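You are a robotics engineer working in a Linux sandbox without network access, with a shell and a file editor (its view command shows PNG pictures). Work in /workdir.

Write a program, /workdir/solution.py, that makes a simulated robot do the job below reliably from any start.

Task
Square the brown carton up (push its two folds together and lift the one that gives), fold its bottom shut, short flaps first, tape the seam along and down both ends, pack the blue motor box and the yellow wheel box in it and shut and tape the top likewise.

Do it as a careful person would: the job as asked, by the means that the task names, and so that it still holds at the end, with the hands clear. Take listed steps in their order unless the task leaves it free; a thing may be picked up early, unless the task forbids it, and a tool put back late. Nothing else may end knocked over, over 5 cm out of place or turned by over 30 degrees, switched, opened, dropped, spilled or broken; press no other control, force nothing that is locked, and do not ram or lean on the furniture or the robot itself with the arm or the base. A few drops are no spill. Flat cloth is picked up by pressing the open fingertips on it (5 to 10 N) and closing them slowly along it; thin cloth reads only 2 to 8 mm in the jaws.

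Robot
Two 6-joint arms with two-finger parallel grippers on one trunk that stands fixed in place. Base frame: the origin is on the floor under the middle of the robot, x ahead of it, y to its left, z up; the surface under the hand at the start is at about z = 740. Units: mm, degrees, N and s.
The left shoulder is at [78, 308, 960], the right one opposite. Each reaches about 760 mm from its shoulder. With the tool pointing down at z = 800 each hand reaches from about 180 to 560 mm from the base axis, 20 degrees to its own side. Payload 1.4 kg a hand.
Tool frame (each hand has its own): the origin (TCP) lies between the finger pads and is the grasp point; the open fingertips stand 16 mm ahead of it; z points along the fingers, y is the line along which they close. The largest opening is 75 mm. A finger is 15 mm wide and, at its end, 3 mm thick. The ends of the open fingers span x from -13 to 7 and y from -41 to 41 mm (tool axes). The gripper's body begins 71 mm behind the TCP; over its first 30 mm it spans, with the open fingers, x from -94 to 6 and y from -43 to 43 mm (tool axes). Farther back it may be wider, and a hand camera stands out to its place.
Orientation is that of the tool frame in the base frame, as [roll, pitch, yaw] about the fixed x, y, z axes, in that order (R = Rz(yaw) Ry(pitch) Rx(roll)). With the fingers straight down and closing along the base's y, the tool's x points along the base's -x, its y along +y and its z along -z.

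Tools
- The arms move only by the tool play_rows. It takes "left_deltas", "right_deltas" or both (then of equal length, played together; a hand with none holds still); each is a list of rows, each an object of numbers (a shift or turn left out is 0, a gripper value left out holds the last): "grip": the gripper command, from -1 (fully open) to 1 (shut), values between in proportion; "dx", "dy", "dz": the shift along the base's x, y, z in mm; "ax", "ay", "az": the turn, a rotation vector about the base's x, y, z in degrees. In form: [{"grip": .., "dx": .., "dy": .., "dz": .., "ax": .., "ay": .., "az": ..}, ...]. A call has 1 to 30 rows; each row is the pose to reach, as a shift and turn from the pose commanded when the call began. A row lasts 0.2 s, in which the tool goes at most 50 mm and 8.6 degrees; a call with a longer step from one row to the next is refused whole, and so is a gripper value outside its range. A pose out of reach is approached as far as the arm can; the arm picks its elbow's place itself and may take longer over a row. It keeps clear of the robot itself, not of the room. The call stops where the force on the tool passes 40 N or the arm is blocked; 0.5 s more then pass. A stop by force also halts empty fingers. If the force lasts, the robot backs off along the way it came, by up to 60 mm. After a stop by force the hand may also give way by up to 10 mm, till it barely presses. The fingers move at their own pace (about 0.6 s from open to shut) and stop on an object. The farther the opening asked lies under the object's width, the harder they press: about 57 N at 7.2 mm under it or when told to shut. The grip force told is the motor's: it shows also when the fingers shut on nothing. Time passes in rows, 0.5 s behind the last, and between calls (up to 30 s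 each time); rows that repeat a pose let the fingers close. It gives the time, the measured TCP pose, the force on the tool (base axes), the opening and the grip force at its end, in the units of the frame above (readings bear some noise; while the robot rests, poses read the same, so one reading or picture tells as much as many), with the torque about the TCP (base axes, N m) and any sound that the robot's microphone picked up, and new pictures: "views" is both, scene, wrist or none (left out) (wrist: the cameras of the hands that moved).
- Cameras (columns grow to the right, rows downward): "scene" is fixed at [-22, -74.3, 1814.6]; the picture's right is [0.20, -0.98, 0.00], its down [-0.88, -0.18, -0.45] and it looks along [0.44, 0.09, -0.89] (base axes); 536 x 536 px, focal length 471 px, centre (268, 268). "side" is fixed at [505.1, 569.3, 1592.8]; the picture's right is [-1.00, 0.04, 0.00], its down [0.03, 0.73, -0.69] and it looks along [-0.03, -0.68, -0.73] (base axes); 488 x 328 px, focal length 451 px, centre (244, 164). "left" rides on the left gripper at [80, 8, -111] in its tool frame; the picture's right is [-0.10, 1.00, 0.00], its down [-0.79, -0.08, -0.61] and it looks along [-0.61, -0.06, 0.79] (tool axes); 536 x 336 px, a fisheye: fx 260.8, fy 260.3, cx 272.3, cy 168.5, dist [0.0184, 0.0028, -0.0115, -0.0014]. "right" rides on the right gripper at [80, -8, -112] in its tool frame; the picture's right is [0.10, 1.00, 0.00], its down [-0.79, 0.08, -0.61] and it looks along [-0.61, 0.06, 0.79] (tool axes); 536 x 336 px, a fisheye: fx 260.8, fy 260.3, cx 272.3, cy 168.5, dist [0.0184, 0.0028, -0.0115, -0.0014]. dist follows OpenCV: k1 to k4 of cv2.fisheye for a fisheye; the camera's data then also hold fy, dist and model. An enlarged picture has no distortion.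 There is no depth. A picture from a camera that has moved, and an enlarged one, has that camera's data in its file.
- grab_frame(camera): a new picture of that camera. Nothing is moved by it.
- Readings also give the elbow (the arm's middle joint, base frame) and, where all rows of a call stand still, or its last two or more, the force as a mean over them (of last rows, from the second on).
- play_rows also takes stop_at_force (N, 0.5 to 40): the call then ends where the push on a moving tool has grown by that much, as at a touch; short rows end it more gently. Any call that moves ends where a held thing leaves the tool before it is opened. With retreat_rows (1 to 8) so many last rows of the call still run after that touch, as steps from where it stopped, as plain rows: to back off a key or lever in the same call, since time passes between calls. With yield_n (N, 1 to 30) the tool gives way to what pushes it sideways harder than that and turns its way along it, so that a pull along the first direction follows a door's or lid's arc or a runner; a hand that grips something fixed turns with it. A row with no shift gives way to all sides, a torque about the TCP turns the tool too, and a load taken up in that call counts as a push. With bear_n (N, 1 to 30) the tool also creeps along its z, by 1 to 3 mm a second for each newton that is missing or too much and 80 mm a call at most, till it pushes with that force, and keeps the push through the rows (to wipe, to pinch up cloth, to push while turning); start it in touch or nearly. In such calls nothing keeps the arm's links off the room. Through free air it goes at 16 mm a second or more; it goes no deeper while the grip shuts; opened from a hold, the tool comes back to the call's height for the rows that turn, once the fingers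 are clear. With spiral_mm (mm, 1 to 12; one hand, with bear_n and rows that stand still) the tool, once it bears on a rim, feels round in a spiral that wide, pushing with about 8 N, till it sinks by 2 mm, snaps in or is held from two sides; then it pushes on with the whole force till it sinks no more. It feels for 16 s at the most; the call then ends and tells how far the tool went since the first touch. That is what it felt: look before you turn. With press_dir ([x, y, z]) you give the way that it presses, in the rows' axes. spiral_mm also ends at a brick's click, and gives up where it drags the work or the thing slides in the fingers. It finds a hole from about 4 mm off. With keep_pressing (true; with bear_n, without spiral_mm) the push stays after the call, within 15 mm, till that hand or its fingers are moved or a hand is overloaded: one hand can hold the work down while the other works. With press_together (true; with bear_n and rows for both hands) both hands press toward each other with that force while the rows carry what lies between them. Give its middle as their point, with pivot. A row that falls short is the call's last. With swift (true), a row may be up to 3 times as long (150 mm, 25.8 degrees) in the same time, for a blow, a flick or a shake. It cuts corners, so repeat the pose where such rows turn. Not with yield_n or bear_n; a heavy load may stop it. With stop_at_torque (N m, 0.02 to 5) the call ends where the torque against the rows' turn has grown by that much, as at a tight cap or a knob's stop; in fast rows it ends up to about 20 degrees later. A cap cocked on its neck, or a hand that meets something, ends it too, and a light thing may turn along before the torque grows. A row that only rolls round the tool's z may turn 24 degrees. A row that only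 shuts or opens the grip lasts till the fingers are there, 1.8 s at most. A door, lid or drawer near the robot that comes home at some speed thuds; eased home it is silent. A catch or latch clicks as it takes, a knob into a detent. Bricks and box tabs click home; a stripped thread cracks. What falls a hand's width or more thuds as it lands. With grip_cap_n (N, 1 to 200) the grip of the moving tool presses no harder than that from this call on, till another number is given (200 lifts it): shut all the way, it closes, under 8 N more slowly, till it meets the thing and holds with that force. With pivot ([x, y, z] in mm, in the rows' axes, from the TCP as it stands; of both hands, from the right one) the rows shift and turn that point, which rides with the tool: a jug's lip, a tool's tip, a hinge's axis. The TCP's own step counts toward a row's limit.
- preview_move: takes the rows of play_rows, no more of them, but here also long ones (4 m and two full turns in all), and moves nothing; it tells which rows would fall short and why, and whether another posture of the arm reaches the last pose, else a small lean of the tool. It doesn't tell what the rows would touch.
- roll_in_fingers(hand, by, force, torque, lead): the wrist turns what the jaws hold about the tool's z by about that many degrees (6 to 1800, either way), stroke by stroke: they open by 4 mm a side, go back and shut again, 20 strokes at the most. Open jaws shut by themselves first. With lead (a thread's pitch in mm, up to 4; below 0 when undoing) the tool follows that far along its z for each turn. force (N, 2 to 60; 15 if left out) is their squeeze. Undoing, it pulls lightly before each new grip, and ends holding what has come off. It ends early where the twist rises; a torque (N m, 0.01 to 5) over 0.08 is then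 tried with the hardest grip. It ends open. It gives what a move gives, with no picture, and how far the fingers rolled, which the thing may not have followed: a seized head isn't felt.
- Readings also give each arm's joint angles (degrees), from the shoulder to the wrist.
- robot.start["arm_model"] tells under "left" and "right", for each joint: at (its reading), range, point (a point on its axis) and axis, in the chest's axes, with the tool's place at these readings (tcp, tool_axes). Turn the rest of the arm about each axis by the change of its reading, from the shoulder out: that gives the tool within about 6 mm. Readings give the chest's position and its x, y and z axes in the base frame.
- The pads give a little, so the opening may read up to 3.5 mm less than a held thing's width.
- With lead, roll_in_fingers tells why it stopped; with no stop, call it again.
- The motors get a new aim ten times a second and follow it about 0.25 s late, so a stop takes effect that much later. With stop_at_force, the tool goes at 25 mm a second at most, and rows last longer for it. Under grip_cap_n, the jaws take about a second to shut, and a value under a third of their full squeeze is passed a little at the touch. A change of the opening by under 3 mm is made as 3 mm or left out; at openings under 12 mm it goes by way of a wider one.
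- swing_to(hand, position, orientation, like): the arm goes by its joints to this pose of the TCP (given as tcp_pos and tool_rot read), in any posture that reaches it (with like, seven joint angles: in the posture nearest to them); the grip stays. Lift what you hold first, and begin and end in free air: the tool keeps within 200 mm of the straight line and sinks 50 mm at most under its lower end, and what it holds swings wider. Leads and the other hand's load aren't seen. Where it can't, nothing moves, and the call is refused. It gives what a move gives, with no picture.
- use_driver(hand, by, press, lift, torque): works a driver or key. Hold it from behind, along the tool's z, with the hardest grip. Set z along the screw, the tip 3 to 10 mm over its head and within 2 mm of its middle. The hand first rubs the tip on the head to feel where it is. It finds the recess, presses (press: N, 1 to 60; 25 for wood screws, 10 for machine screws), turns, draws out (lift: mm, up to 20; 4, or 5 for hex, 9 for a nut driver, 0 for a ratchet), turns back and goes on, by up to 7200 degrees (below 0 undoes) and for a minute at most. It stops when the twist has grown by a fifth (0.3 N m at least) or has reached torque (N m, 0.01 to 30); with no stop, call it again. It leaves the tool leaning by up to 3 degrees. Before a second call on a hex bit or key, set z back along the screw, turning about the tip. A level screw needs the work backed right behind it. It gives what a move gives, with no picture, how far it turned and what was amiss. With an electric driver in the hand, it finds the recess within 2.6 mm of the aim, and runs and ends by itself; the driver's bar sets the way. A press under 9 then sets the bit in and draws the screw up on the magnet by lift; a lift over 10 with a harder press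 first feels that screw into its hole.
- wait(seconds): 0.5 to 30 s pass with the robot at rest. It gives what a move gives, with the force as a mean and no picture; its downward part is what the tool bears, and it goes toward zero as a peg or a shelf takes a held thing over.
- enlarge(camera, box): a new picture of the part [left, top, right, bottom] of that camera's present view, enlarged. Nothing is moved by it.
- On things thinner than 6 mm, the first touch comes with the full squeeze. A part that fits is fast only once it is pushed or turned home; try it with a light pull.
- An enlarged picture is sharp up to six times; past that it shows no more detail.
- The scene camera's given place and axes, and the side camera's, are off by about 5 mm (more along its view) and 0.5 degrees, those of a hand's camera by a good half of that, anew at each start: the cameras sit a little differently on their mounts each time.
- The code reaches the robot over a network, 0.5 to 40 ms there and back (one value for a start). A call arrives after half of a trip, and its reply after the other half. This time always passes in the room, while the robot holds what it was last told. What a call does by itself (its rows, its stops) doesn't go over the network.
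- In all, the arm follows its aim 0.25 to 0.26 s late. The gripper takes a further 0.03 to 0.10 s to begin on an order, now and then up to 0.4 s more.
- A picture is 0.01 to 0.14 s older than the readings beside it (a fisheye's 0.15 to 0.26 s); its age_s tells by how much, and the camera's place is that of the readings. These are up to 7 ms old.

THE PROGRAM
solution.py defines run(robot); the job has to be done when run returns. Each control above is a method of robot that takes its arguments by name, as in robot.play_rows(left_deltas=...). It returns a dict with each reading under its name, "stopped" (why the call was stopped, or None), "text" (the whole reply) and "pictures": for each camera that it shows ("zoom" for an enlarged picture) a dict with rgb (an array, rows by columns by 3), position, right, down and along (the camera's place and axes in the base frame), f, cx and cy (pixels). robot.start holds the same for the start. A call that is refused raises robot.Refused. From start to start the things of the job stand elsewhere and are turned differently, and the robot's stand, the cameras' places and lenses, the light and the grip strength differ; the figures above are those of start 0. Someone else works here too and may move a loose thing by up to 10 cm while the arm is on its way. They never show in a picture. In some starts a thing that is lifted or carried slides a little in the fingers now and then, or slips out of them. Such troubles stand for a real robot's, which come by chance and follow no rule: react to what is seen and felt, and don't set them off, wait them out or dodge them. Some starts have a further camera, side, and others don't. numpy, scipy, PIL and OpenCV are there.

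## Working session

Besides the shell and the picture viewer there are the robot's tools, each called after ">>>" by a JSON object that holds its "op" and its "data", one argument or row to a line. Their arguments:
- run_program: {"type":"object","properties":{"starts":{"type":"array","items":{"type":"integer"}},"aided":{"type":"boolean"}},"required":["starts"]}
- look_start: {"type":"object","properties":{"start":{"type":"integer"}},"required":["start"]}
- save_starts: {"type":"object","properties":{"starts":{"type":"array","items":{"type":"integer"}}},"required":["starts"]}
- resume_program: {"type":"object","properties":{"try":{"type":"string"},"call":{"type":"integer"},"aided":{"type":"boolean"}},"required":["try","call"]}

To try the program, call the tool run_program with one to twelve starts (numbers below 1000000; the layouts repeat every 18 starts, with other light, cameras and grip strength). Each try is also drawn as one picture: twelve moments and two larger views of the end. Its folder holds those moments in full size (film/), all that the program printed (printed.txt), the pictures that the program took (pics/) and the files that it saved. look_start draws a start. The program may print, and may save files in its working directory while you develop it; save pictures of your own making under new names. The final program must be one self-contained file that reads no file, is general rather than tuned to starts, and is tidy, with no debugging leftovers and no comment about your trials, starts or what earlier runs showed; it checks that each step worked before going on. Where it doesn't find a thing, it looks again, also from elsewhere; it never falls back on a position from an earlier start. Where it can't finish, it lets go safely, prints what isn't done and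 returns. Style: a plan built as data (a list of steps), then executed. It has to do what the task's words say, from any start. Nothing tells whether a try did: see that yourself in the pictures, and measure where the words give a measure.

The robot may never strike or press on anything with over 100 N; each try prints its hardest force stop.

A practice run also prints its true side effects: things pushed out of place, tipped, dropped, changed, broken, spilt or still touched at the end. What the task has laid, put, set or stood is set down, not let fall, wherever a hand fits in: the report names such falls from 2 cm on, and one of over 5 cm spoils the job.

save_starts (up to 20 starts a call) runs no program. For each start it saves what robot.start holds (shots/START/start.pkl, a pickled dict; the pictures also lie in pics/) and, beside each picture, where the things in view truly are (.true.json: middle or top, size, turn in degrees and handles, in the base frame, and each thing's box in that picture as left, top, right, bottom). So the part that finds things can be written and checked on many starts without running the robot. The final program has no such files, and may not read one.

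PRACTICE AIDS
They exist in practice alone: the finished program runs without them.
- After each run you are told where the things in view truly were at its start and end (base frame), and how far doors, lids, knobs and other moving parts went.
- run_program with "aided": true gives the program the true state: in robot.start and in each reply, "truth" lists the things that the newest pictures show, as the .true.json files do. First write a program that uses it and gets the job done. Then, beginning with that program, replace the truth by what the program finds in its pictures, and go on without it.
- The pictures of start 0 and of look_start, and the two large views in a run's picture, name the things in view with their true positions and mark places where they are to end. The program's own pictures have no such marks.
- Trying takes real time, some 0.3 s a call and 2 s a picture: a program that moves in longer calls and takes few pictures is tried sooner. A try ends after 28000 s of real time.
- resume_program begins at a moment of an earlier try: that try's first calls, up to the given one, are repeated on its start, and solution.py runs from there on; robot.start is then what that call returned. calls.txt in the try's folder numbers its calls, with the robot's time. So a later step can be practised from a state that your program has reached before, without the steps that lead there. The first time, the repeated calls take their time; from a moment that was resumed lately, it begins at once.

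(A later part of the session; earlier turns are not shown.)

>>> {"op": "run_program", "data": {
  "starts": [72,74,76,78,79,80,81,82,83,84,86,88],
  "aided": true
}}

```text
start 72: the program ran to its end; ended at 1303 s after 594 calls; force stops 0; side effects: none; picture: runs/079_start72/film.png
truly, at the start (base frame, mm): brown carton middle [511.0, -171.0, 742.0], turned -136.0 degrees; blue motor box middle [668.0, -21.0, 764.0], turned -43.0 degrees; brown carton inside top [480.0, -139.0, 828.0], turned -136.0 degrees; yellow wheel box middle [592.0, 81.0, 760.0], turned -133.0 degrees; brown carton back bottom flap middle [324.0, -223.0, 752.0], turned to 0.0 degrees (shut 90.0, open 0.0); brown carton right bottom flap middle [302.0, -250.0, 745.0], turned to -0.0 degrees (shut 90.0, open 0.0); brown carton back wall middle [390.0, -290.0, 752.0], turned to 178.0 degrees (shut 90.0, open 0.0); brown carton front bottom flap middle [446.0, -104.0, 742.0], turned to 0.0 degrees (shut 90.0, open 0.0); brown carton back top flap middle [455.0, -357.0, 752.0], turned to 0.0 degrees (shut 90.0, open 0.0); brown carton left bottom flap middle [473.0, -82.0, 749.0], turned to 0.0 degrees (shut 90.0, open 0.0); brown carton left wall middle [536.0, -147.0, 749.0], turned to 2.0 degrees (shut 90.0, open 0.0); brown carton front top flap middle [577.0, -238.0, 742.0], turned to 0.0 degrees (shut 90.0, open 0.0); brown carton left top flap middle [599.0, -211.0, 749.0], turned to 0.0 degrees (shut 90.0, open 0.0); red tape gun middle [183.0, -499.0, 769.0], turned -27.0 degrees; leaflet middle [669.0, -372.0, 873.0], turned -132.0 degrees
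truly, at the end (base frame, mm): brown carton middle [541.0, -33.0, 792.0], turned -41.0 degrees; blue motor box middle [512.0, -50.0, 770.0], turned 136.0 degrees; brown carton inside top [484.0, -99.0, 748.0], turned -41.0 degrees; yellow wheel box middle [465.0, -98.0, 766.0], turned -42.0 degrees; red tape gun middle [179.0, -506.0, 769.0], turned -27.0 degrees; brown carton back wall middle [426.0, -164.0, 792.0], turned to 89.9 degrees (shut 90.0, open 0.0); brown carton back top flap middle [455.0, -132.0, 843.0], turned to 90.2 degrees (shut 90.0, open 0.0); brown carton left wall middle [392.0, -19.0, 792.0], turned to 90.1 degrees (shut 90.0, open 0.0); brown carton right top flap middle [543.0, -150.0, 839.0], turned to 90.5 degrees (shut 90.0, open 0.0); brown carton left top flap middle [424.0, -47.0, 839.0], turned to 90.0 degrees (shut 90.0, open 0.0); brown carton back bottom flap middle [455.0, -132.0, 742.0], turned to 90.0 degrees (shut 90.0, open 0.0); brown carton right wall middle [575.0, -179.0, 792.0], turned to 90.1 degrees (shut 90.0, open 0.0); brown carton front top flap middle [513.0, -66.0, 843.0], turned to 90.3 degrees (shut 90.0, open 0.0)
truly, parts that move: brown carton back bottom flap turns from 90 (shut) to 0 (open) degrees: 0 at the start, -1.5 to 90.3 on the way, 90 at the end; brown carton right bottom flap turns from 90 (shut) to 0 (open) degrees: -0 at the start, -0.1 to 148.2 on the way, 89.7 at the end; brown carton back wall turns from 90 (shut) to 0 (open) degrees: 178 at the start, 45 to 178 on the way, 89.9 at the end; brown carton front bottom flap turns from 90 (shut) to 0 (open) degrees: 0 at the start, -2 to 90.3 on the way, 90 at the end; brown carton back top flap turns from 90 (shut) to 0 (open) degrees: 0 at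 the start, -0.8 to 90.5 on the way, 90.2 at the end; brown carton left bottom flap turns from 90 (shut) to 0 (open) degrees: 0 at the start, 0 to 140.8 on the way, 89.7 at the end; brown carton left wall turns from 90 (shut) to 0 (open) degrees: 2 at the start, 2 to 135 on the way, 90.1 at the end; brown carton front top flap turns from 90 (shut) to 0 (open) degrees: 0 at the start, 0 to 90.3 on the way, 90.3 at the end
[594] end t=1303

start 74: the program ran to its end; ended at 1398 s after 661 calls; force stops 0; side effects: none; picture: runs/079_start74/film.png
truly, at the start (base frame, mm): brown carton middle [340.0, -203.0, 742.0], turned -133.0 degrees; blue motor box middle [653.0, -31.0, 764.0], turned 40.0 degrees; brown carton inside top [307.0, -173.0, 828.0], turned -133.0 degrees; yellow wheel box middle [446.0, -22.0, 760.0], turned 86.0 degrees; brown carton back wall middle [225.0, -328.0, 752.0], turned to 178.0 degrees (shut 90.0, open 0.0); brown carton back top flap middle [294.0, -392.0, 752.0], turned to 0.0 degrees (shut 90.0, open 0.0); brown carton back bottom flap middle [156.0, -265.0, 752.0], turned to 0.0 degrees (shut 90.0, open 0.0); brown carton left wall middle [364.0, -177.0, 749.0], turned to 2.0 degrees (shut 90.0, open 0.0); brown carton front top flap middle [409.0, -266.0, 742.0], turned to 0.0 degrees (shut 90.0, open 0.0); brown carton front bottom flap middle [271.0, -140.0, 742.0], turned to 0.0 degrees (shut 90.0, open 0.0); brown carton left top flap middle [430.0, -238.0, 749.0], turned to 0.0 degrees (shut 90.0, open 0.0); brown carton left bottom flap middle [297.0, -116.0, 749.0], turned to 0.0 degrees (shut 90.0, open 0.0); leaflet middle [543.0, -440.0, 873.0], turned -136.0 degrees; red tape gun middle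 [110.0, -522.0, 769.0], turned -55.0 degrees
truly, at the end (base frame, mm): brown carton middle [523.0, 5.0, 792.0], turned -43.0 degrees; blue motor box middle [495.0, -13.0, 770.0], turned 135.0 degrees; brown carton inside top [465.0, -58.0, 748.0], turned -43.0 degrees; yellow wheel box middle [446.0, -59.0, 766.0], turned 137.0 degrees; brown carton left wall middle [376.0, 23.0, 792.0], turned to 89.0 degrees (shut 90.0, open 0.0); brown carton left top flap middle [408.0, -6.0, 839.0], turned to 90.0 degrees (shut 90.0, open 0.0); leaflet middle [543.0, -440.0, 873.0], turned -136.0 degrees; red tape gun middle [104.0, -522.0, 769.0], turned -54.0 degrees; brown carton back top flap middle [437.0, -92.0, 843.0], turned to 90.2 degrees (shut 90.0, open 0.0); brown carton back wall middle [408.0, -124.0, 792.0], turned to 91.0 degrees (shut 90.0, open 0.0); brown carton front top flap middle [494.0, -26.0, 843.0], turned to 90.3 degrees (shut 90.0, open 0.0); brown carton left bottom flap middle [408.0, -6.0, 745.0], turned to 89.7 degrees (shut 90.0, open 0.0); brown carton right top flap middle [523.0, -113.0, 838.0], turned to 91.7 degrees (shut 90.0, open 0.0)
truly, parts that move: brown carton back wall turns from 90 (shut) to 0 (open) degrees: 178 at the start, 45 to 178 on the way, 91 at the end; brown carton back top flap turns from 90 (shut) to 0 (open) degrees: 0 at the start, -0.6 to 90.3 on the way, 90.2 at the end; brown carton back bottom flap turns from 90 (shut) to 0 (open) degrees: 0 at the start, 0 to 90.4 on the way, 90 at the end; brown carton left wall turns from 90 (shut) to 0 (open) degrees: 2 at the start, 2 to 135 on the way, 89 at the end; brown carton front top flap turns from 90 (shut) to 0 (open) degrees: 0 at the start, 0 to 90.3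 on the way, 90.3 at the end; brown carton front bottom flap turns from 90 (shut) to 0 (open) degrees: 0 at the start, 0 to 90.4 on the way, 90 at the end; brown carton left top flap turns from 90 (shut) to 0 (open) degrees: 0 at the start, 0 to 113.7 on the way, 90 at the end; brown carton left bottom flap turns from 90 (shut) to 0 (open) degrees: 0 at the start, 0 to 151.1 on the way, 89.7 at the end
[661] end t=1398

start 76: the program ran to its end; ended at 1147 s after 547 calls; force stops 0; side effects: none; picture: runs/079_start76/film.png
truly, at the start (base frame, mm): brown carton middle [260.0, 2.0, 742.0], turned -67.0 degrees; blue motor box middle [407.0, 360.0, 764.0], turned -66.0 degrees; brown carton inside top [219.0, -15.0, 828.0], turned -67.0 degrees; yellow wheel box middle [312.0, 227.0, 760.0], turned -31.0 degrees; brown carton left wall middle [246.0, 34.0, 749.0], turned to 2.0 degrees (shut 90.0, open 0.0); brown carton left top flap middle [329.0, 70.0, 749.0], turned to 0.0 degrees (shut 90.0, open 0.0); brown carton front top flap middle [346.0, 39.0, 742.0], turned to 0.0 degrees (shut 90.0, open 0.0); brown carton left bottom flap middle [163.0, -1.0, 749.0], turned to 0.0 degrees (shut 90.0, open 0.0); brown carton front bottom flap middle [173.0, -35.0, 742.0], turned to 0.0 degrees (shut 90.0, open 0.0); brown carton back wall middle [327.0, -154.0, 752.0], turned to 178.0 degrees (shut 90.0, open 0.0); brown carton back top flap middle [413.0, -117.0, 752.0], turned to 0.0 degrees (shut 90.0, open 0.0); brown carton back bottom flap middle [240.0, -191.0, 752.0], turned to 0.0 degrees (shut 90.0, open 0.0); brown carton right wall middle [340.0, -187.0, 745.0], turned to 2.0 degrees (shut 90.0, open 0.0); brown carton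 right bottom flap middle [258.0, -222.0, 745.0], turned to -0.0 degrees (shut 90.0, open 0.0); leaflet middle [595.0, -90.0, 873.0], turned -88.0 degrees
truly, at the end (base frame, mm): brown carton middle [252.0, -194.0, 876.0], turned -55.0 degrees; blue motor box middle [407.0, 360.0, 764.0], turned -66.0 degrees; brown carton inside top [323.0, -145.0, 921.0], turned -55.0 degrees; yellow wheel box middle [312.0, 304.0, 760.0], turned 2.0 degrees; red tape gun middle [421.0, -473.0, 767.0], turned 106.0 degrees; brown carton right wall middle [395.0, -248.0, 876.0], turned to 87.7 degrees (shut 90.0, open 0.0); brown carton right bottom flap middle [371.0, -211.0, 921.0], turned to 93.5 degrees (shut 90.0, open 0.0); brown carton front bottom flap middle [288.0, -170.0, 927.0], turned to 90.4 degrees (shut 90.0, open 0.0); brown carton left wall middle [256.0, -47.0, 876.0], turned to 87.7 degrees (shut 90.0, open 0.0); brown carton right top flap middle [395.0, -248.0, 787.0], turned to -0.1 degrees (shut 90.0, open 0.0); brown carton front top flap middle [253.0, -194.0, 783.0], turned to 1.2 degrees (shut 90.0, open 0.0); brown carton left bottom flap middle [279.0, -83.0, 920.0], turned to 94.8 degrees (shut 90.0, open 0.0); brown carton left top flap middle [257.0, -48.0, 787.0], turned to 1.0 degrees (shut 90.0, open 0.0); brown carton back bottom flap middle [363.0, -125.0, 927.0], turned to 90.3 degrees (shut 90.0, open 0.0); brown carton back wall middle [399.0, -101.0, 876.0], turned to 92.3 degrees (shut 90.0, open 0.0)
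truly, parts that move: brown carton left wall turns from 90 (shut) to 0 (open) degrees: 2 at the start, 2 to 135.1 on the way, 87.7 at the end; brown carton left top flap turns from 90 (shut) to 0 (open) degrees: 0 at the start, 0 to 5.9 on the way, 1 at the end; brown carton front top flap turns from 90 (shut) to 0 (open) degrees: 0 at the start, -0.7 to 3.7 on the way, 1.2 at the end; brown carton left bottom flap turns from 90 (shut) to 0 (open) degrees: 0 at the start, 0 to 156.3 on the way, 94.8 at the end; brown carton front bottom flap turns from 90 (shut) to 0 (open) degrees: 0 at the start, -1.5 to 90.4 on the way, 90.4 at the end; brown carton back wall turns from 90 (shut) to 0 (open) degrees: 178 at the start, 45 to 178 on the way, 92.3 at the end; brown carton back top flap turns from 90 (shut) to 0 (open) degrees: 0 at the start, -2.4 to 1.8 on the way, -0.2 at the end; brown carton back bottom flap turns from 90 (shut) to 0 (open) degrees: 0 at the start, -1.5 to 90.4 on the way, 90.3 at the end
GAVE UP in 9

start 78: the program ran to its end; ended at 1357 s after 662 calls; force stops 0; side effects: none; picture: runs/079_start78/film.png
truly, at the start (base frame, mm): brown carton middle [506.0, -244.0, 742.0], turned -135.0 degrees; blue motor box middle [685.0, -140.0, 764.0], turned -2.0 degrees; brown carton inside top [474.0, -212.0, 828.0], turned -135.0 degrees; yellow wheel box middle [595.0, -11.0, 760.0], turned -154.0 degrees; brown carton back bottom flap middle [319.0, -298.0, 752.0], turned to 0.0 degrees (shut 90.0, open 0.0); brown carton right bottom flap middle [297.0, -325.0, 745.0], turned to -0.0 degrees (shut 90.0, open 0.0); brown carton back wall middle [386.0, -364.0, 752.0], turned to 178.0 degrees (shut 90.0, open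 0.0); brown carton front bottom flap middle [439.0, -177.0, 742.0], turned to 0.0 degrees (shut 90.0, open 0.0); brown carton left bottom flap middle [467.0, -155.0, 749.0], turned to 0.0 degrees (shut 90.0, open 0.0); brown carton left wall middle [531.0, -219.0, 749.0], turned to 2.0 degrees (shut 90.0, open 0.0); brown carton back top flap middle [452.0, -430.0, 752.0], turned to 0.0 degrees (shut 90.0, open 0.0); brown carton front top flap middle [572.0, -310.0, 742.0], turned to 0.0 degrees (shut 90.0, open 0.0); brown carton left top flap middle [594.0, -282.0, 749.0], turned to 0.0 degrees (shut 90.0, open 0.0); red tape gun middle [218.0, -566.0, 769.0], turned -35.0 degrees
truly, at the end (base frame, mm): brown carton middle [562.0, -82.0, 792.0], turned -46.0 degrees; blue motor box middle [530.0, -99.0, 770.0], turned 132.0 degrees; brown carton inside top [499.0, -142.0, 748.0], turned -46.0 degrees; yellow wheel box middle [480.0, -142.0, 766.0], turned -47.0 degrees; red tape gun middle [213.0, -565.0, 769.0], turned -35.0 degrees; brown carton back wall middle [436.0, -202.0, 792.0], turned to 89.9 degrees (shut 90.0, open 0.0); brown carton back top flap middle [467.0, -172.0, 843.0], turned to 90.2 degrees (shut 90.0, open 0.0); brown carton right top flap middle [553.0, -199.0, 839.0], turned to 90.3 degrees (shut 90.0, open 0.0); brown carton left wall middle [415.0, -54.0, 792.0], turned to 90.1 degrees (shut 90.0, open 0.0); brown carton left top flap middle [445.0, -85.0, 839.0], turned to 90.0 degrees (shut 90.0, open 0.0); brown carton back bottom flap middle [467.0, -172.0, 742.0], turned to 90.0 degrees (shut 90.0, open 0.0); brown carton right wall middle [583.0, -230.0, 792.0], turned to 90.1 degrees (shut 90.0, open 0.0); brown carton front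 top flap middle [531.0, -112.0, 843.0], turned to 90.3 degrees (shut 90.0, open 0.0)
truly, parts that move: brown carton back bottom flap turns from 90 (shut) to 0 (open) degrees: 0 at the start, -1.5 to 90.3 on the way, 90 at the end; brown carton right bottom flap turns from 90 (shut) to 0 (open) degrees: -0 at the start, -0 to 151.9 on the way, 89.7 at the end; brown carton back wall turns from 90 (shut) to 0 (open) degrees: 178 at the start, 45 to 178 on the way, 89.9 at the end; brown carton front bottom flap turns from 90 (shut) to 0 (open) degrees: 0 at the start, -1.5 to 90.3 on the way, 90 at the end; brown carton left bottom flap turns from 90 (shut) to 0 (open) degrees: 0 at the start, 0 to 140.8 on the way, 89.7 at the end; brown carton left wall turns from 90 (shut) to 0 (open) degrees: 2 at the start, 2 to 135.1 on the way, 90.1 at the end; brown carton back top flap turns from 90 (shut) to 0 (open) degrees: 0 at the start, -1.2 to 90.5 on the way, 90.2 at the end; brown carton front top flap turns from 90 (shut) to 0 (open) degrees: 0 at the start, 0 to 90.3 on the way, 90.3 at the end
[662] end t=1356

start 79: the program ran to its end; ended at 1334 s after 657 calls; force stops 0; side effects: none; picture: runs/079_start79/film.png
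truly, at the start (base frame, mm): blue motor box middle [584.0, 368.0, 764.0], turned -155.0 degrees; brown carton inside top [456.0, 68.0, 828.0], turned -86.0 degrees; yellow wheel box middle [373.0, 344.0, 760.0], turned -115.0 degrees; red tape gun middle [499.0, -362.0, 769.0], turned 10.0 degrees; brown carton right bottom flap middle [425.0, -140.0, 745.0], turned to -0.0 degrees (shut 90.0, open 0.0); brown carton back bottom flap middle [418.0, -105.0, 752.0], turned to 0.0 degrees (shut 90.0, open 0.0); brown carton back wall middle [512.0, -98.0, 752.0], turned to 178.0 degrees (shut 90.0, open 0.0)
truly, at the end (base frame, mm): brown carton middle [536.0, 17.0, 792.0], turned -42.0 degrees; blue motor box middle [505.0, 3.0, 770.0], turned 142.0 degrees; brown carton inside top [478.0, -48.0, 748.0], turned -42.0 degrees; yellow wheel box middle [461.0, -44.0, 766.0], turned 137.0 degrees; red tape gun middle [498.0, -364.0, 769.0], turned 10.0 degrees; brown carton left wall middle [386.0, 35.0, 792.0], turned to 91.3 degrees (shut 90.0, open 0.0); brown carton left top flap middle [418.0, 5.0, 839.0], turned to 89.9 degrees (shut 90.0, open 0.0); brown carton back wall middle [417.0, -110.0, 792.0], turned to 88.7 degrees (shut 90.0, open 0.0); brown carton back top flap middle [446.0, -78.0, 843.0], turned to 90.2 degrees (shut 90.0, open 0.0); brown carton right top flap middle [536.0, -99.0, 836.0], turned to 94.3 degrees (shut 90.0, open 0.0); brown carton front top flap middle [508.0, -15.0, 843.0], turned to 90.2 degrees (shut 90.0, open 0.0); brown carton left bottom flap middle [418.0, 5.0, 745.0], turned to 89.7 degrees (shut 90.0, open 0.0); brown carton back bottom flap middle [446.0, -78.0, 742.0], turned to 90.0 degrees (shut 90.0, open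 0.0)
truly, parts that move: brown carton right bottom flap turns from 90 (shut) to 0 (open) degrees: -0 at the start, -0.1 to 148.5 on the way, 89.7 at the end; brown carton back bottom flap turns from 90 (shut) to 0 (open) degrees: 0 at the start, -1.5 to 90.4 on the way, 90 at the end; brown carton back wall turns from 90 (shut) to 0 (open) degrees: 178 at the start, 45 to 178 on the way, 88.7 at the end; brown carton left bottom flap turns from 90 (shut) to 0 (open) degrees: 0 at the start, 0 to 155.8 on the way, 89.7 at the end; brown carton front bottom flap turns from 90 (shut) to 0 (open) degrees: 0 at the start, -1.5 to 90.3 on the way, 90 at the end; brown carton left wall turns from 90 (shut) to 0 (open) degrees: 2 at the start, 2 to 135 on the way, 91.3 at the end; brown carton left top flap turns from 90 (shut) to 0 (open) degrees: 0 at the start, 0 to 113.7 on the way, 89.9 at the end; brown carton front top flap turns from 90 (shut) to 0 (open) degrees: 0 at the start, -0.3 to 90.3 on the way, 90.2 at the end
[657] end t=1334

start 80: the program ran to its end; ended at 1572 s after 746 calls; force stops 0; side effects: none; picture: runs/079_start80/film.png
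truly, at the start (base frame, mm): brown carton middle [400.0, -209.0, 742.0], turned -135.0 degrees; blue motor box middle [642.0, -71.0, 764.0], turned -25.0 degrees; brown carton inside top [368.0, -177.0, 828.0], turned -135.0 degrees; yellow wheel box middle [535.0, -119.0, 760.0], turned -45.0 degrees; brown carton back wall middle [279.0, -329.0, 752.0], turned to 178.0 degrees (shut 90.0, open 0.0); brown carton back bottom flap middle [213.0, -262.0, 752.0], turned to 0.0 degrees (shut 90.0, open 0.0); brown carton front bottom flap middle [333.0, -142.0, 742.0], turned to 0.0 degrees (shut 90.0, open 0.0); brown carton left wall middle [424.0, -184.0, 749.0], turned to 2.0 degrees (shut 90.0, open 0.0); brown carton left bottom flap middle [361.0, -120.0, 749.0], turned to 0.0 degrees (shut 90.0, open 0.0); brown carton right bottom flap middle [191.0, -290.0, 745.0], turned to -0.0 degrees (shut 90.0, open 0.0); brown carton back top flap middle [346.0, -395.0, 752.0], turned to 0.0 degrees (shut 90.0, open 0.0); brown carton front top flap middle [466.0, -275.0, 742.0], turned to 0.0 degrees (shut 90.0, open 0.0); brown carton left top flap middle [488.0, -247.0, 749.0], turned to 0.0 degrees (shut 90.0, open 0.0); brown carton right top flap middle [318.0, -417.0, 745.0], turned to -0.0 degrees (shut 90.0, open 0.0); leaflet middle [551.0, -480.0, 873.0], turned -135.0 degrees; red tape gun middle [112.0, -530.0, 769.0], turned -35.0 degrees
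truly, at the end (base frame, mm): brown carton middle [552.0, -9.0, 792.0], turned -46.0 degrees; blue motor box middle [523.0, -28.0, 770.0], turned 132.0 degrees; brown carton inside top [490.0, -69.0, 748.0], turned -46.0 degrees; yellow wheel box middle [477.0, -74.0, 766.0], turned 134.0 degrees; brown carton left wall middle [407.0, 15.0, 792.0], turned to 87.7 degrees (shut 90.0, open 0.0); brown carton left top flap middle [438.0, -14.0, 839.0], turned to 90.0 degrees (shut 90.0, open 0.0); red tape gun middle [106.0, -531.0, 769.0], turned -35.0 degrees; leaflet middle [551.0, -480.0, 873.0], turned -135.0 degrees; brown carton back top flap middle [463.0, -105.0, 843.0], turned to 90.2 degrees (shut 90.0, open 0.0); brown carton left bottom flap middle [438.0, -14.0, 745.0], turned to 89.7 degrees (shut 90.0, open 0.0); brown carton back wall middle [432.0, -135.0, 792.0], turned to 92.3 degrees (shut 90.0, open 0.0); brown carton front top flap middle [521.0, -39.0, 843.0], turned to 90.2 degrees (shut 90.0, open 0.0)
truly, parts that move: brown carton back wall turns from 90 (shut) to 0 (open) degrees: 178 at the start, 45 to 178 on the way, 92.3 at the end; brown carton back bottom flap turns from 90 (shut) to 0 (open) degrees: 0 at the start, 0 to 90.3 on the way, 90 at the end; brown carton front bottom flap turns from 90 (shut) to 0 (open) degrees: 0 at the start, 0 to 90.3 on the way, 90 at the end; brown carton left wall turns from 90 (shut) to 0 (open) degrees: 2 at the start, 2 to 135.1 on the way, 87.7 at the end; brown carton left bottom flap turns from 90 (shut) to 0 (open) degrees: 0 at the start, -1.5 to 152.2 on the way, 89.7 at the end; brown carton right bottom flap turns from 90 (shut) to 0 (open) degrees: -0 at the start, -0 to 150.5 on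 the way, 89.8 at the end; brown carton back top flap turns from 90 (shut) to 0 (open) degrees: 0 at the start, -0.8 to 90.3 on the way, 90.2 at the end; brown carton front top flap turns from 90 (shut) to 0 (open) degrees: 0 at the start, -5.1 to 90.3 on the way, 90.2 at the end
[746] end t=1572

start 81: the program ran to its end; ended at 1290 s after 611 calls; force stops 0; side effects: none; picture: runs/079_start81/film.png
truly, at the start (base frame, mm): blue motor box middle [545.0, 365.0, 764.0], turned -132.0 degrees; brown carton inside top [385.0, 85.0, 828.0], turned -90.0 degrees; yellow wheel box middle [311.0, 380.0, 760.0], turned 75.0 degrees; brown carton back bottom flap middle [336.0, -85.0, 752.0], turned to 0.0 degrees (shut 90.0, open 0.0); brown carton front bottom flap middle [336.0, 85.0, 742.0], turned to 0.0 degrees (shut 90.0, open 0.0); brown carton right bottom flap middle [340.0, -120.0, 745.0], turned to -0.0 degrees (shut 90.0, open 0.0); brown carton left bottom flap middle [340.0, 120.0, 749.0], turned to 0.0 degrees (shut 90.0, open 0.0); brown carton back wall middle [430.0, -85.0, 752.0], turned to 178.0 degrees (shut 90.0, open 0.0); brown carton right wall middle [430.0, -120.0, 745.0], turned to 2.0 degrees (shut 90.0, open 0.0); brown carton left wall middle [430.0, 120.0, 749.0], turned to 2.0 degrees (shut 90.0, open 0.0); brown carton back top flap middle [524.0, -85.0, 752.0], turned to 0.0 degrees (shut 90.0, open 0.0); brown carton right top flap middle [520.0, -120.0, 745.0], turned to -0.0 degrees (shut 90.0, open 0.0); brown carton front top flap middle [524.0, 85.0, 742.0], turned to 0.0 degrees (shut 90.0, open 0.0); brown carton left top flap middle [520.0, 120.0, 749.0], turned to 0.0 degrees (shut 90.0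, open 0.0); red tape gun middle [454.0, -346.0, 769.0], turned 10.0 degrees
truly, at the end (base frame, mm): brown carton middle [504.0, 45.0, 792.0], turned -37.0 degrees; blue motor box middle [477.0, 22.0, 770.0], turned 144.0 degrees; brown carton inside top [451.0, -24.0, 748.0], turned -37.0 degrees; yellow wheel box middle [434.0, -26.0, 766.0], turned -37.0 degrees; brown carton left wall middle [357.0, 47.0, 792.0], turned to 87.8 degrees (shut 90.0, open 0.0); brown carton left top flap middle [392.0, 23.0, 839.0], turned to 90.0 degrees (shut 90.0, open 0.0); red tape gun middle [447.0, -348.0, 769.0], turned 10.0 degrees; brown carton front top flap middle [478.0, 11.0, 843.0], turned to 90.3 degrees (shut 90.0, open 0.0); brown carton left bottom flap middle [392.0, 23.0, 745.0], turned to 89.7 degrees (shut 90.0, open 0.0); brown carton back top flap middle [430.0, -63.0, 843.0], turned to 90.1 degrees (shut 90.0, open 0.0); brown carton back wall middle [404.0, -97.0, 792.0], turned to 92.2 degrees (shut 90.0, open 0.0)
truly, parts that move: brown carton back bottom flap turns from 90 (shut) to 0 (open) degrees: 0 at the start, 0 to 90.3 on the way, 90 at the end; brown carton front bottom flap turns from 90 (shut) to 0 (open) degrees: 0 at the start, -0.9 to 90.3 on the way, 90 at the end; brown carton right bottom flap turns from 90 (shut) to 0 (open) degrees: -0 at the start, -0.1 to 150.6 on the way, 89.7 at the end; brown carton left bottom flap turns from 90 (shut) to 0 (open) degrees: 0 at the start, 0 to 149.5 on the way, 89.7 at the end; brown carton back wall turns from 90 (shut) to 0 (open) degrees: 178 at the start, 45 to 178 on the way, 92.2 at the end; brown carton right wall turns from 90 (shut) to 0 (open) degrees: 2 at the start, 2 to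 135 on the way, 87.8 at the end; brown carton left wall turns from 90 (shut) to 0 (open) degrees: 2 at the start, 2 to 135 on the way, 87.8 at the end; brown carton back top flap turns from 90 (shut) to 0 (open) degrees: 0 at the start, -0.7 to 90.3 on the way, 90.1 at the end
[611] end t=1290

start 82: the program ran to its end; ended at 1384 s after 668 calls; force stops 0; side effects: none; picture: runs/079_start82/film.png
truly, at the start (base frame, mm): blue motor box middle [629.0, -71.0, 764.0], turned -54.0 degrees; brown carton inside top [297.0, -106.0, 828.0], turned -135.0 degrees; yellow wheel box middle [393.0, 88.0, 760.0], turned 136.0 degrees; brown carton back top flap middle [275.0, -324.0, 752.0], turned to 0.0 degrees (shut 90.0, open 0.0); brown carton back wall middle [209.0, -258.0, 752.0], turned to 178.0 degrees (shut 90.0, open 0.0); leaflet middle [480.0, -409.0, 873.0], turned -135.0 degrees; brown carton front top flap middle [395.0, -204.0, 742.0], turned to 0.0 degrees (shut 90.0, open 0.0); brown carton left bottom flap middle [290.0, -49.0, 749.0], turned to 0.0 degrees (shut 90.0, open 0.0); brown carton left top flap middle [417.0, -177.0, 749.0], turned to 0.0 degrees (shut 90.0, open 0.0); brown carton front bottom flap middle [262.0, -72.0, 742.0], turned to 0.0 degrees (shut 90.0, open 0.0); brown carton left wall middle [354.0, -113.0, 749.0], turned to 2.0 degrees (shut 90.0, open 0.0); brown carton back bottom flap middle [142.0, -192.0, 752.0], turned to 0.0 degrees (shut 90.0, open 0.0); red tape gun middle [41.0, -460.0, 769.0], turned -35.0 degrees
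truly, at the end (base frame, mm): brown carton middle [501.0, 49.0, 792.0], turned -37.0 degrees; blue motor box middle [475.0, 27.0, 770.0], turned 144.0 degrees; brown carton inside top [449.0, -21.0, 748.0], turned -37.0 degrees; leaflet middle [480.0, -409.0, 873.0], turned -135.0 degrees; brown carton left top flap middle [388.0, 26.0, 839.0], turned to 90.0 degrees (shut 90.0, open 0.0); red tape gun middle [36.0, -461.0, 769.0], turned -33.0 degrees; brown carton left wall middle [353.0, 51.0, 792.0], turned to 88.8 degrees (shut 90.0, open 0.0); brown carton back wall middle [400.0, -92.0, 792.0], turned to 91.2 degrees (shut 90.0, open 0.0); brown carton back top flap middle [426.0, -58.0, 843.0], turned to 90.2 degrees (shut 90.0, open 0.0); brown carton front top flap middle [475.0, 14.0, 843.0], turned to 90.3 degrees (shut 90.0, open 0.0); brown carton right top flap middle [513.0, -69.0, 838.0], turned to 91.2 degrees (shut 90.0, open 0.0); brown carton left bottom flap middle [388.0, 26.0, 745.0], turned to 89.7 degrees (shut 90.0, open 0.0); brown carton back bottom flap middle [426.0, -58.0, 742.0], turned to 90.0 degrees (shut 90.0, open 0.0); brown carton right wall middle [548.0, -95.0, 792.0], turned to 88.8 degrees (shut 90.0, open 0.0)
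truly, parts that move: brown carton back top flap turns from 90 (shut) to 0 (open) degrees: 0 at the start, -0.7 to 90.4 on the way, 90.2 at the end; brown carton back wall turns from 90 (shut) to 0 (open) degrees: 178 at the start, 45 to 178 on the way, 91.2 at the end; brown carton front top flap turns from 90 (shut) to 0 (open) degrees: 0 at the start, 0 to 90.3 on the way, 90.3 at the end; brown carton left bottom flap turns from 90 (shut) to 0 (open) degrees: 0 at the start, 0 to 142.5 on the way, 89.7 at the end; brown carton left top flap turns from 90 (shut) to 0 (open) degrees: 0 at the start, -0.4 to 109.2 on the way, 90 at the end; brown carton front bottom flap turns from 90 (shut) to 0 (open) degrees: 0 at the start, -1.5 to 90.3 on the way, 90 at the end; brown carton left wall turns from 90 (shut) to 0 (open) degrees: 2 at the start, 2 to 135 on the way, 88.8 at the end; brown carton back bottom flap turns from 90 (shut) to 0 (open) degrees: 0 at the start, -1.5 to 90.3 on the way, 90 at the end
[668] end t=1384

start 83: the program ran to its end; ended at 1838 s after 923 calls; force stops 6, the hardest at 43 N; side effects: none; picture: runs/079_start83/film.png
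truly, at the start (base frame, mm): brown carton middle [285.0, -114.0, 742.0], turned -130.0 degrees; blue motor box middle [506.0, 4.0, 764.0], turned -145.0 degrees; brown carton inside top [251.0, -86.0, 828.0], turned -130.0 degrees; yellow wheel box middle [434.0, 81.0, 760.0], turned -8.0 degrees; leaflet middle [498.0, -383.0, 873.0], turned -135.0 degrees; brown carton front top flap middle [357.0, -175.0, 742.0], turned to 0.0 degrees (shut 90.0, open 0.0); brown carton back top flap middle [247.0, -305.0, 752.0], turned to 0.0 degrees (shut 90.0, open 0.0); brown carton left top flap middle [376.0, -145.0, 749.0], turned to 0.0 degrees (shut 90.0, open 0.0); brown carton back wall middle [176.0, -245.0, 752.0], turned to 178.0 degrees (shut 90.0, open 0.0); brown carton left wall middle [307.0, -88.0, 749.0], turned to 2.0 degrees (shut 90.0, open 0.0); brown carton front bottom flap middle [213.0, -54.0, 742.0], turned to 0.0 degrees (shut 90.0, open 0.0); brown carton left bottom flap middle [239.0, -30.0, 749.0], turned to 0.0 degrees (shut 90.0, open 0.0); brown carton back bottom flap middle [104.0, -184.0, 752.0], turned to 0.0 degrees (shut 90.0, open 0.0); red tape gun middle [31.0, -442.0, 769.0], turned -47.0 degrees
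truly, at the end (base frame, mm): brown carton middle [538.0, -19.0, 792.0], turned -93.0 degrees; blue motor box middle [504.0, -19.0, 771.0], turned -97.0 degrees; brown carton inside top [451.0, -15.0, 748.0], turned -93.0 degrees; yellow wheel box middle [437.0, -10.0, 765.0], turned 86.0 degrees; brown carton left top flap middle [456.0, 109.0, 882.0], turned to 0.7 degrees (shut 90.0, open 0.0); leaflet middle [503.0, -390.0, 873.0], turned -137.0 degrees; brown carton back top flap middle [369.0, -6.0, 886.0], turned to 5.8 degrees (shut 90.0, open 0.0); brown carton right top flap middle [446.0, -133.0, 882.0], turned to 1.0 degrees (shut 90.0, open 0.0); brown carton left wall middle [457.0, 110.0, 792.0], turned to 91.9 degrees (shut 90.0, open 0.0); brown carton right wall middle [446.0, -134.0, 792.0], turned to 91.9 degrees (shut 90.0, open 0.0); brown carton back wall middle [365.0, -5.0, 792.0], turned to 88.1 degrees (shut 90.0, open 0.0)
truly, parts that move: brown carton front top flap turns from 90 (shut) to 0 (open) degrees: 0 at the start, -4 to 2.1 on the way, -0.1 at the end; brown carton back top flap turns from 90 (shut) to 0 (open) degrees: 0 at the start, -1.1 to 17.5 on the way, 5.8 at the end; brown carton left top flap turns from 90 (shut) to 0 (open) degrees: 0 at the start, -2.3 to 2 on the way, 0.7 at the end; brown carton back wall turns from 90 (shut) to 0 (open) degrees: 178 at the start, 45 to 178 on the way, 88.1 at the end; brown carton left wall turns from 90 (shut) to 0 (open) degrees: 2 at the start, 2 to 135 on the way, 91.9 at the end; brown carton front bottom flap turns from 90 (shut) to 0 (open) degrees: 0 at the start, -1.5 to 91.5 on the way, 90 at the end; brown carton left bottom flap turns from 90 (shut) to 0 (open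) degrees: 0 at the start, 0 to 147.1 on the way, 89.8 at the end; brown carton back bottom flap turns from 90 (shut) to 0 (open) degrees: 0 at the start, -1.5 to 90.3 on the way, 90 at the end
GAVE UP in 13

start 84: the program ran to its end; ended at 1492 s after 710 calls; force stops 0; side effects: none; picture: runs/079_start84/film.png
truly, at the start (base frame, mm): brown carton middle [329.0, -138.0, 742.0], turned -135.0 degrees; blue motor box middle [595.0, 54.0, 764.0], turned -35.0 degrees; brown carton inside top [297.0, -106.0, 828.0], turned -135.0 degrees; yellow wheel box middle [549.0, -30.0, 760.0], turned -58.0 degrees; leaflet middle [480.0, -409.0, 873.0], turned -135.0 degrees; brown carton front top flap middle [395.0, -204.0, 742.0], turned to 0.0 degrees (shut 90.0, open 0.0); brown carton back top flap middle [275.0, -324.0, 752.0], turned to 0.0 degrees (shut 90.0, open 0.0); brown carton left top flap middle [417.0, -177.0, 749.0], turned to 0.0 degrees (shut 90.0, open 0.0); brown carton back wall middle [209.0, -258.0, 752.0], turned to 178.0 degrees (shut 90.0, open 0.0); brown carton left wall middle [354.0, -113.0, 749.0], turned to 2.0 degrees (shut 90.0, open 0.0); brown carton front bottom flap middle [262.0, -72.0, 742.0], turned to 0.0 degrees (shut 90.0, open 0.0); brown carton left bottom flap middle [290.0, -49.0, 749.0], turned to 0.0 degrees (shut 90.0, open 0.0); brown carton back bottom flap middle [142.0, -192.0, 752.0], turned to 0.0 degrees (shut 90.0, open 0.0)
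truly, at the end (base frame, mm): brown carton middle [517.0, 33.0, 792.0], turned -39.0 degrees; blue motor box middle [490.0, 10.0, 770.0], turned 138.0 degrees; brown carton inside top [462.0, -35.0, 748.0], turned -39.0 degrees; yellow wheel box middle [448.0, -40.0, 766.0], turned 141.0 degrees; leaflet middle [480.0, -409.0, 873.0], turned -135.0 degrees; red tape gun middle [39.0, -462.0, 769.0], turned -33.0 degrees; brown carton left top flap middle [404.0, 13.0, 839.0], turned to 89.9 degrees (shut 90.0, open 0.0); brown carton left wall middle [370.0, 39.0, 792.0], turned to 87.8 degrees (shut 90.0, open 0.0); brown carton back wall middle [413.0, -107.0, 792.0], turned to 92.2 degrees (shut 90.0, open 0.0); brown carton back top flap middle [440.0, -73.0, 843.0], turned to 90.2 degrees (shut 90.0, open 0.0); brown carton front top flap middle [490.0, -1.0, 843.0], turned to 90.2 degrees (shut 90.0, open 0.0); brown carton right top flap middle [526.0, -87.0, 836.0], turned to 94.2 degrees (shut 90.0, open 0.0); brown carton left bottom flap middle [404.0, 13.0, 745.0], turned to 89.7 degrees (shut 90.0, open 0.0); brown carton back bottom flap middle [440.0, -73.0, 742.0], turned to 90.0 degrees (shut 90.0, open 0.0); brown carton right wall middle [560.0, -113.0, 792.0], turned to 87.8 degrees (shut 90.0, open 0.0)
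truly, parts that move: brown carton front top flap turns from 90 (shut) to 0 (open) degrees: 0 at the start, 0 to 90.3 on the way, 90.2 at the end; brown carton back top flap turns from 90 (shut) to 0 (open) degrees: 0 at the start, -1.3 to 90.3 on the way, 90.2 at the end; brown carton left top flap turns from 90 (shut) to 0 (open) degrees: 0 at the start, -0.1 to 111.7 on the way, 89.9 at the end; brown carton back wall turns from 90 (shut) to 0 (open) degrees: 178 at the start, 45 to 178 on the way, 92.2 at the end; brown carton left wall turns from 90 (shut) to 0 (open) degrees: 2 at the start, 2 to 135 on the way, 87.8 at the end; brown carton front bottom flap turns from 90 (shut) to 0 (open) degrees: 0 at the start, -1.5 to 90.4 on the way, 90 at the end; brown carton left bottom flap turns from 90 (shut) to 0 (open) degrees: 0 at the start, 0 to 147.9 on the way, 89.7 at the end; brown carton back bottom flap turns from 90 (shut) to 0 (open) degrees: 0 at the start, -1.5 to 90.4 on the way, 90 at the end
[710] end t=1492

start 86: the program ran to its end; ended at 941 s after 443 calls; force stops 1, the hardest at 46 N; side effects: none; picture: runs/079_start86/film.png
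truly, at the start (base frame, mm): brown carton middle [294.0, -173.0, 742.0], turned -135.0 degrees; blue motor box middle [461.0, -76.0, 764.0], turned 36.0 degrees; brown carton inside top [262.0, -142.0, 828.0], turned -135.0 degrees; yellow wheel box middle [556.0, 36.0, 760.0], turned 117.0 degrees; brown carton back top flap middle [240.0, -360.0, 752.0], turned to 0.0 degrees (shut 90.0, open 0.0); brown carton back wall middle [173.0, -293.0, 752.0], turned to 178.0 degrees (shut 90.0, open 0.0); brown carton front top flap middle [360.0, -239.0, 742.0], turned to 0.0 degrees (shut 90.0, open 0.0); leaflet middle [445.0, -444.0, 873.0], turned -135.0 degrees; brown carton left top flap middle [382.0, -212.0, 749.0], turned to 0.0 degrees (shut 90.0, open 0.0); brown carton left wall middle [318.0, -148.0, 749.0], turned to 2.0 degrees (shut 90.0, open 0.0); brown carton back bottom flap middle [107.0, -227.0, 752.0], turned to 0.0 degrees (shut 90.0, open 0.0); brown carton front bottom flap middle [227.0, -107.0, 742.0], turned to 0.0 degrees (shut 90.0, open 0.0); brown carton left bottom flap middle [255.0, -85.0, 749.0], turned to 0.0 degrees (shut 90.0, open 0.0); red tape gun middle [6.0, -495.0, 769.0], turned -35.0 degrees
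truly, at the end (base frame, mm): blue motor box middle [14.0, -719.0, 764.0], turned -98.0 degrees; yellow wheel box middle [-109.0, -643.0, 760.0], turned 62.0 degrees; leaflet middle [445.0, -444.0, 873.0], turned -135.0 degrees; red tape gun middle [1.0, -534.0, 769.0], turned -16.0 degrees
truly, parts that move: brown carton back top flap turns from 90 (shut) to 0 (open) degrees: 0 at the start, 0 to 16.8 on the way, 11.4 at the end; brown carton back wall turns from 90 (shut) to 0 (open) degrees: 178 at the start, 45 to 178 on the way, 90 at the end; brown carton front top flap turns from 90 (shut) to 0 (open) degrees: 0 at the start, -3.1 to 7.7 on the way, 0.4 at the end; brown carton left top flap turns from 90 (shut) to 0 (open) degrees: 0 at the start, -0.7 to 0 on the way, -0.7 at the end; brown carton left wall turns from 90 (shut) to 0 (open) degrees: 2 at the start, 2 to 135 on the way, 90 at the end; brown carton back bottom flap turns from 90 (shut) to 0 (open) degrees: 0 at the start, -1.5 to 91.2 on the way, 89 at the end; brown carton front bottom flap turns from 90 (shut) to 0 (open) degrees: 0 at the start, -1.5 to 91.2 on the way, 89.2 at the end; brown carton left bottom flap turns from 90 (shut) to 0 (open) degrees: 0 at the start, 0 to 146.8 on the way, 89.7 at the end
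GAVE UP in 9

start 88: the program ran to its end; ended at 1387 s after 660 calls; force stops 0; side effects: none; picture: runs/079_start88/film.png
truly, at the start (base frame, mm): blue motor box middle [709.0, -88.0, 764.0], turned 30.0 degrees; brown carton inside top [445.0, -31.0, 828.0], turned -119.0 degrees; yellow wheel box middle [697.0, 83.0, 760.0], turned -89.0 degrees; brown carton back bottom flap middle [319.0, -155.0, 752.0], turned to 0.0 degrees (shut 90.0, open 0.0); brown carton right bottom flap middle [305.0, -188.0, 745.0], turned to -0.0 degrees (shut 90.0, open 0.0); brown carton back wall middle [401.0, -201.0, 752.0], turned to 178.0 degrees (shut 90.0, open 0.0); brown carton right wall middle [384.0, -232.0, 745.0], turned to 2.0 degrees (shut 90.0, open 0.0); brown carton front bottom flap middle [402.0, -7.0, 742.0], turned to 0.0 degrees (shut 90.0, open 0.0); brown carton left bottom flap middle [423.0, 21.0, 749.0], turned to 0.0 degrees (shut 90.0, open 0.0); brown carton back top flap middle [483.0, -247.0, 752.0], turned to 0.0 degrees (shut 90.0, open 0.0); brown carton right top flap middle [462.0, -276.0, 745.0], turned to -0.0 degrees (shut 90.0, open 0.0); brown carton left wall middle [501.0, -22.0, 749.0], turned to 2.0 degrees (shut 90.0, open 0.0); brown carton front top flap middle [566.0, -99.0, 742.0], turned to 0.0 degrees (shut 90.0, open 0.0); brown carton left top flap middle [580.0, -66.0, 749.0], turned to 0.0 degrees (shut 90.0, open 0.0); red tape gun middle [248.0, -452.0, 769.0], turned -18.0 degrees
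truly, at the end (base frame, mm): brown carton middle [539.0, -42.0, 792.0], turned -42.0 degrees; blue motor box middle [510.0, -55.0, 770.0], turned 135.0 degrees; brown carton inside top [481.0, -106.0, 748.0], turned -42.0 degrees; yellow wheel box middle [464.0, -102.0, 766.0], turned 137.0 degrees; red tape gun middle [246.0, -458.0, 769.0], turned -17.0 degrees; brown carton back wall middle [422.0, -170.0, 792.0], turned to 90.0 degrees (shut 90.0, open 0.0); brown carton back top flap middle [451.0, -138.0, 843.0], turned to 90.2 degrees (shut 90.0, open 0.0); brown carton left wall middle [391.0, -24.0, 792.0], turned to 90.0 degrees (shut 90.0, open 0.0); brown carton left top flap middle [423.0, -53.0, 839.0], turned to 90.0 degrees (shut 90.0, open 0.0); brown carton right top flap middle [539.0, -159.0, 839.0], turned to 90.0 degrees (shut 90.0, open 0.0); brown carton back bottom flap middle [451.0, -138.0, 742.0], turned to 90.0 degrees (shut 90.0, open 0.0); brown carton right wall middle [571.0, -188.0, 792.0], turned to 90.0 degrees (shut 90.0, open 0.0); brown carton front top flap middle [510.0, -74.0, 843.0], turned to 90.2 degrees (shut 90.0, open 0.0); leaflet middle [657.0, -445.0, 873.0], turned -135.0 degrees
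truly, parts that move: brown carton back bottom flap turns from 90 (shut) to 0 (open) degrees: 0 at the start, 0 to 90.3 on the way, 90 at the end; brown carton right bottom flap turns from 90 (shut) to 0 (open) degrees: -0 at the start, -0 to 147.5 on the way, 89.8 at the end; brown carton back wall turns from 90 (shut) to 0 (open) degrees: 178 at the start, 45 to 178 on the way, 90 at the end; brown carton right wall turns from 90 (shut) to 0 (open) degrees: 2 at the start, 2 to 135 on the way, 90 at the end; brown carton front bottom flap turns from 90 (shut) to 0 (open) degrees: 0 at the start, -0.3 to 90.3 on the way, 90 at the end; brown carton left bottom flap turns from 90 (shut) to 0 (open) degrees: 0 at the start, 0 to 139 on the way, 89.7 at the end; brown carton back top flap turns from 90 (shut) to 0 (open) degrees: 0 at the start, -0.8 to 90.3 on the way, 90.2 at the end; brown carton right top flap turns from 90 (shut) to 0 (open) degrees: -0 at the start, -0.1 to 147.5 on the way, 90 at the end
[660] end t=1387
```

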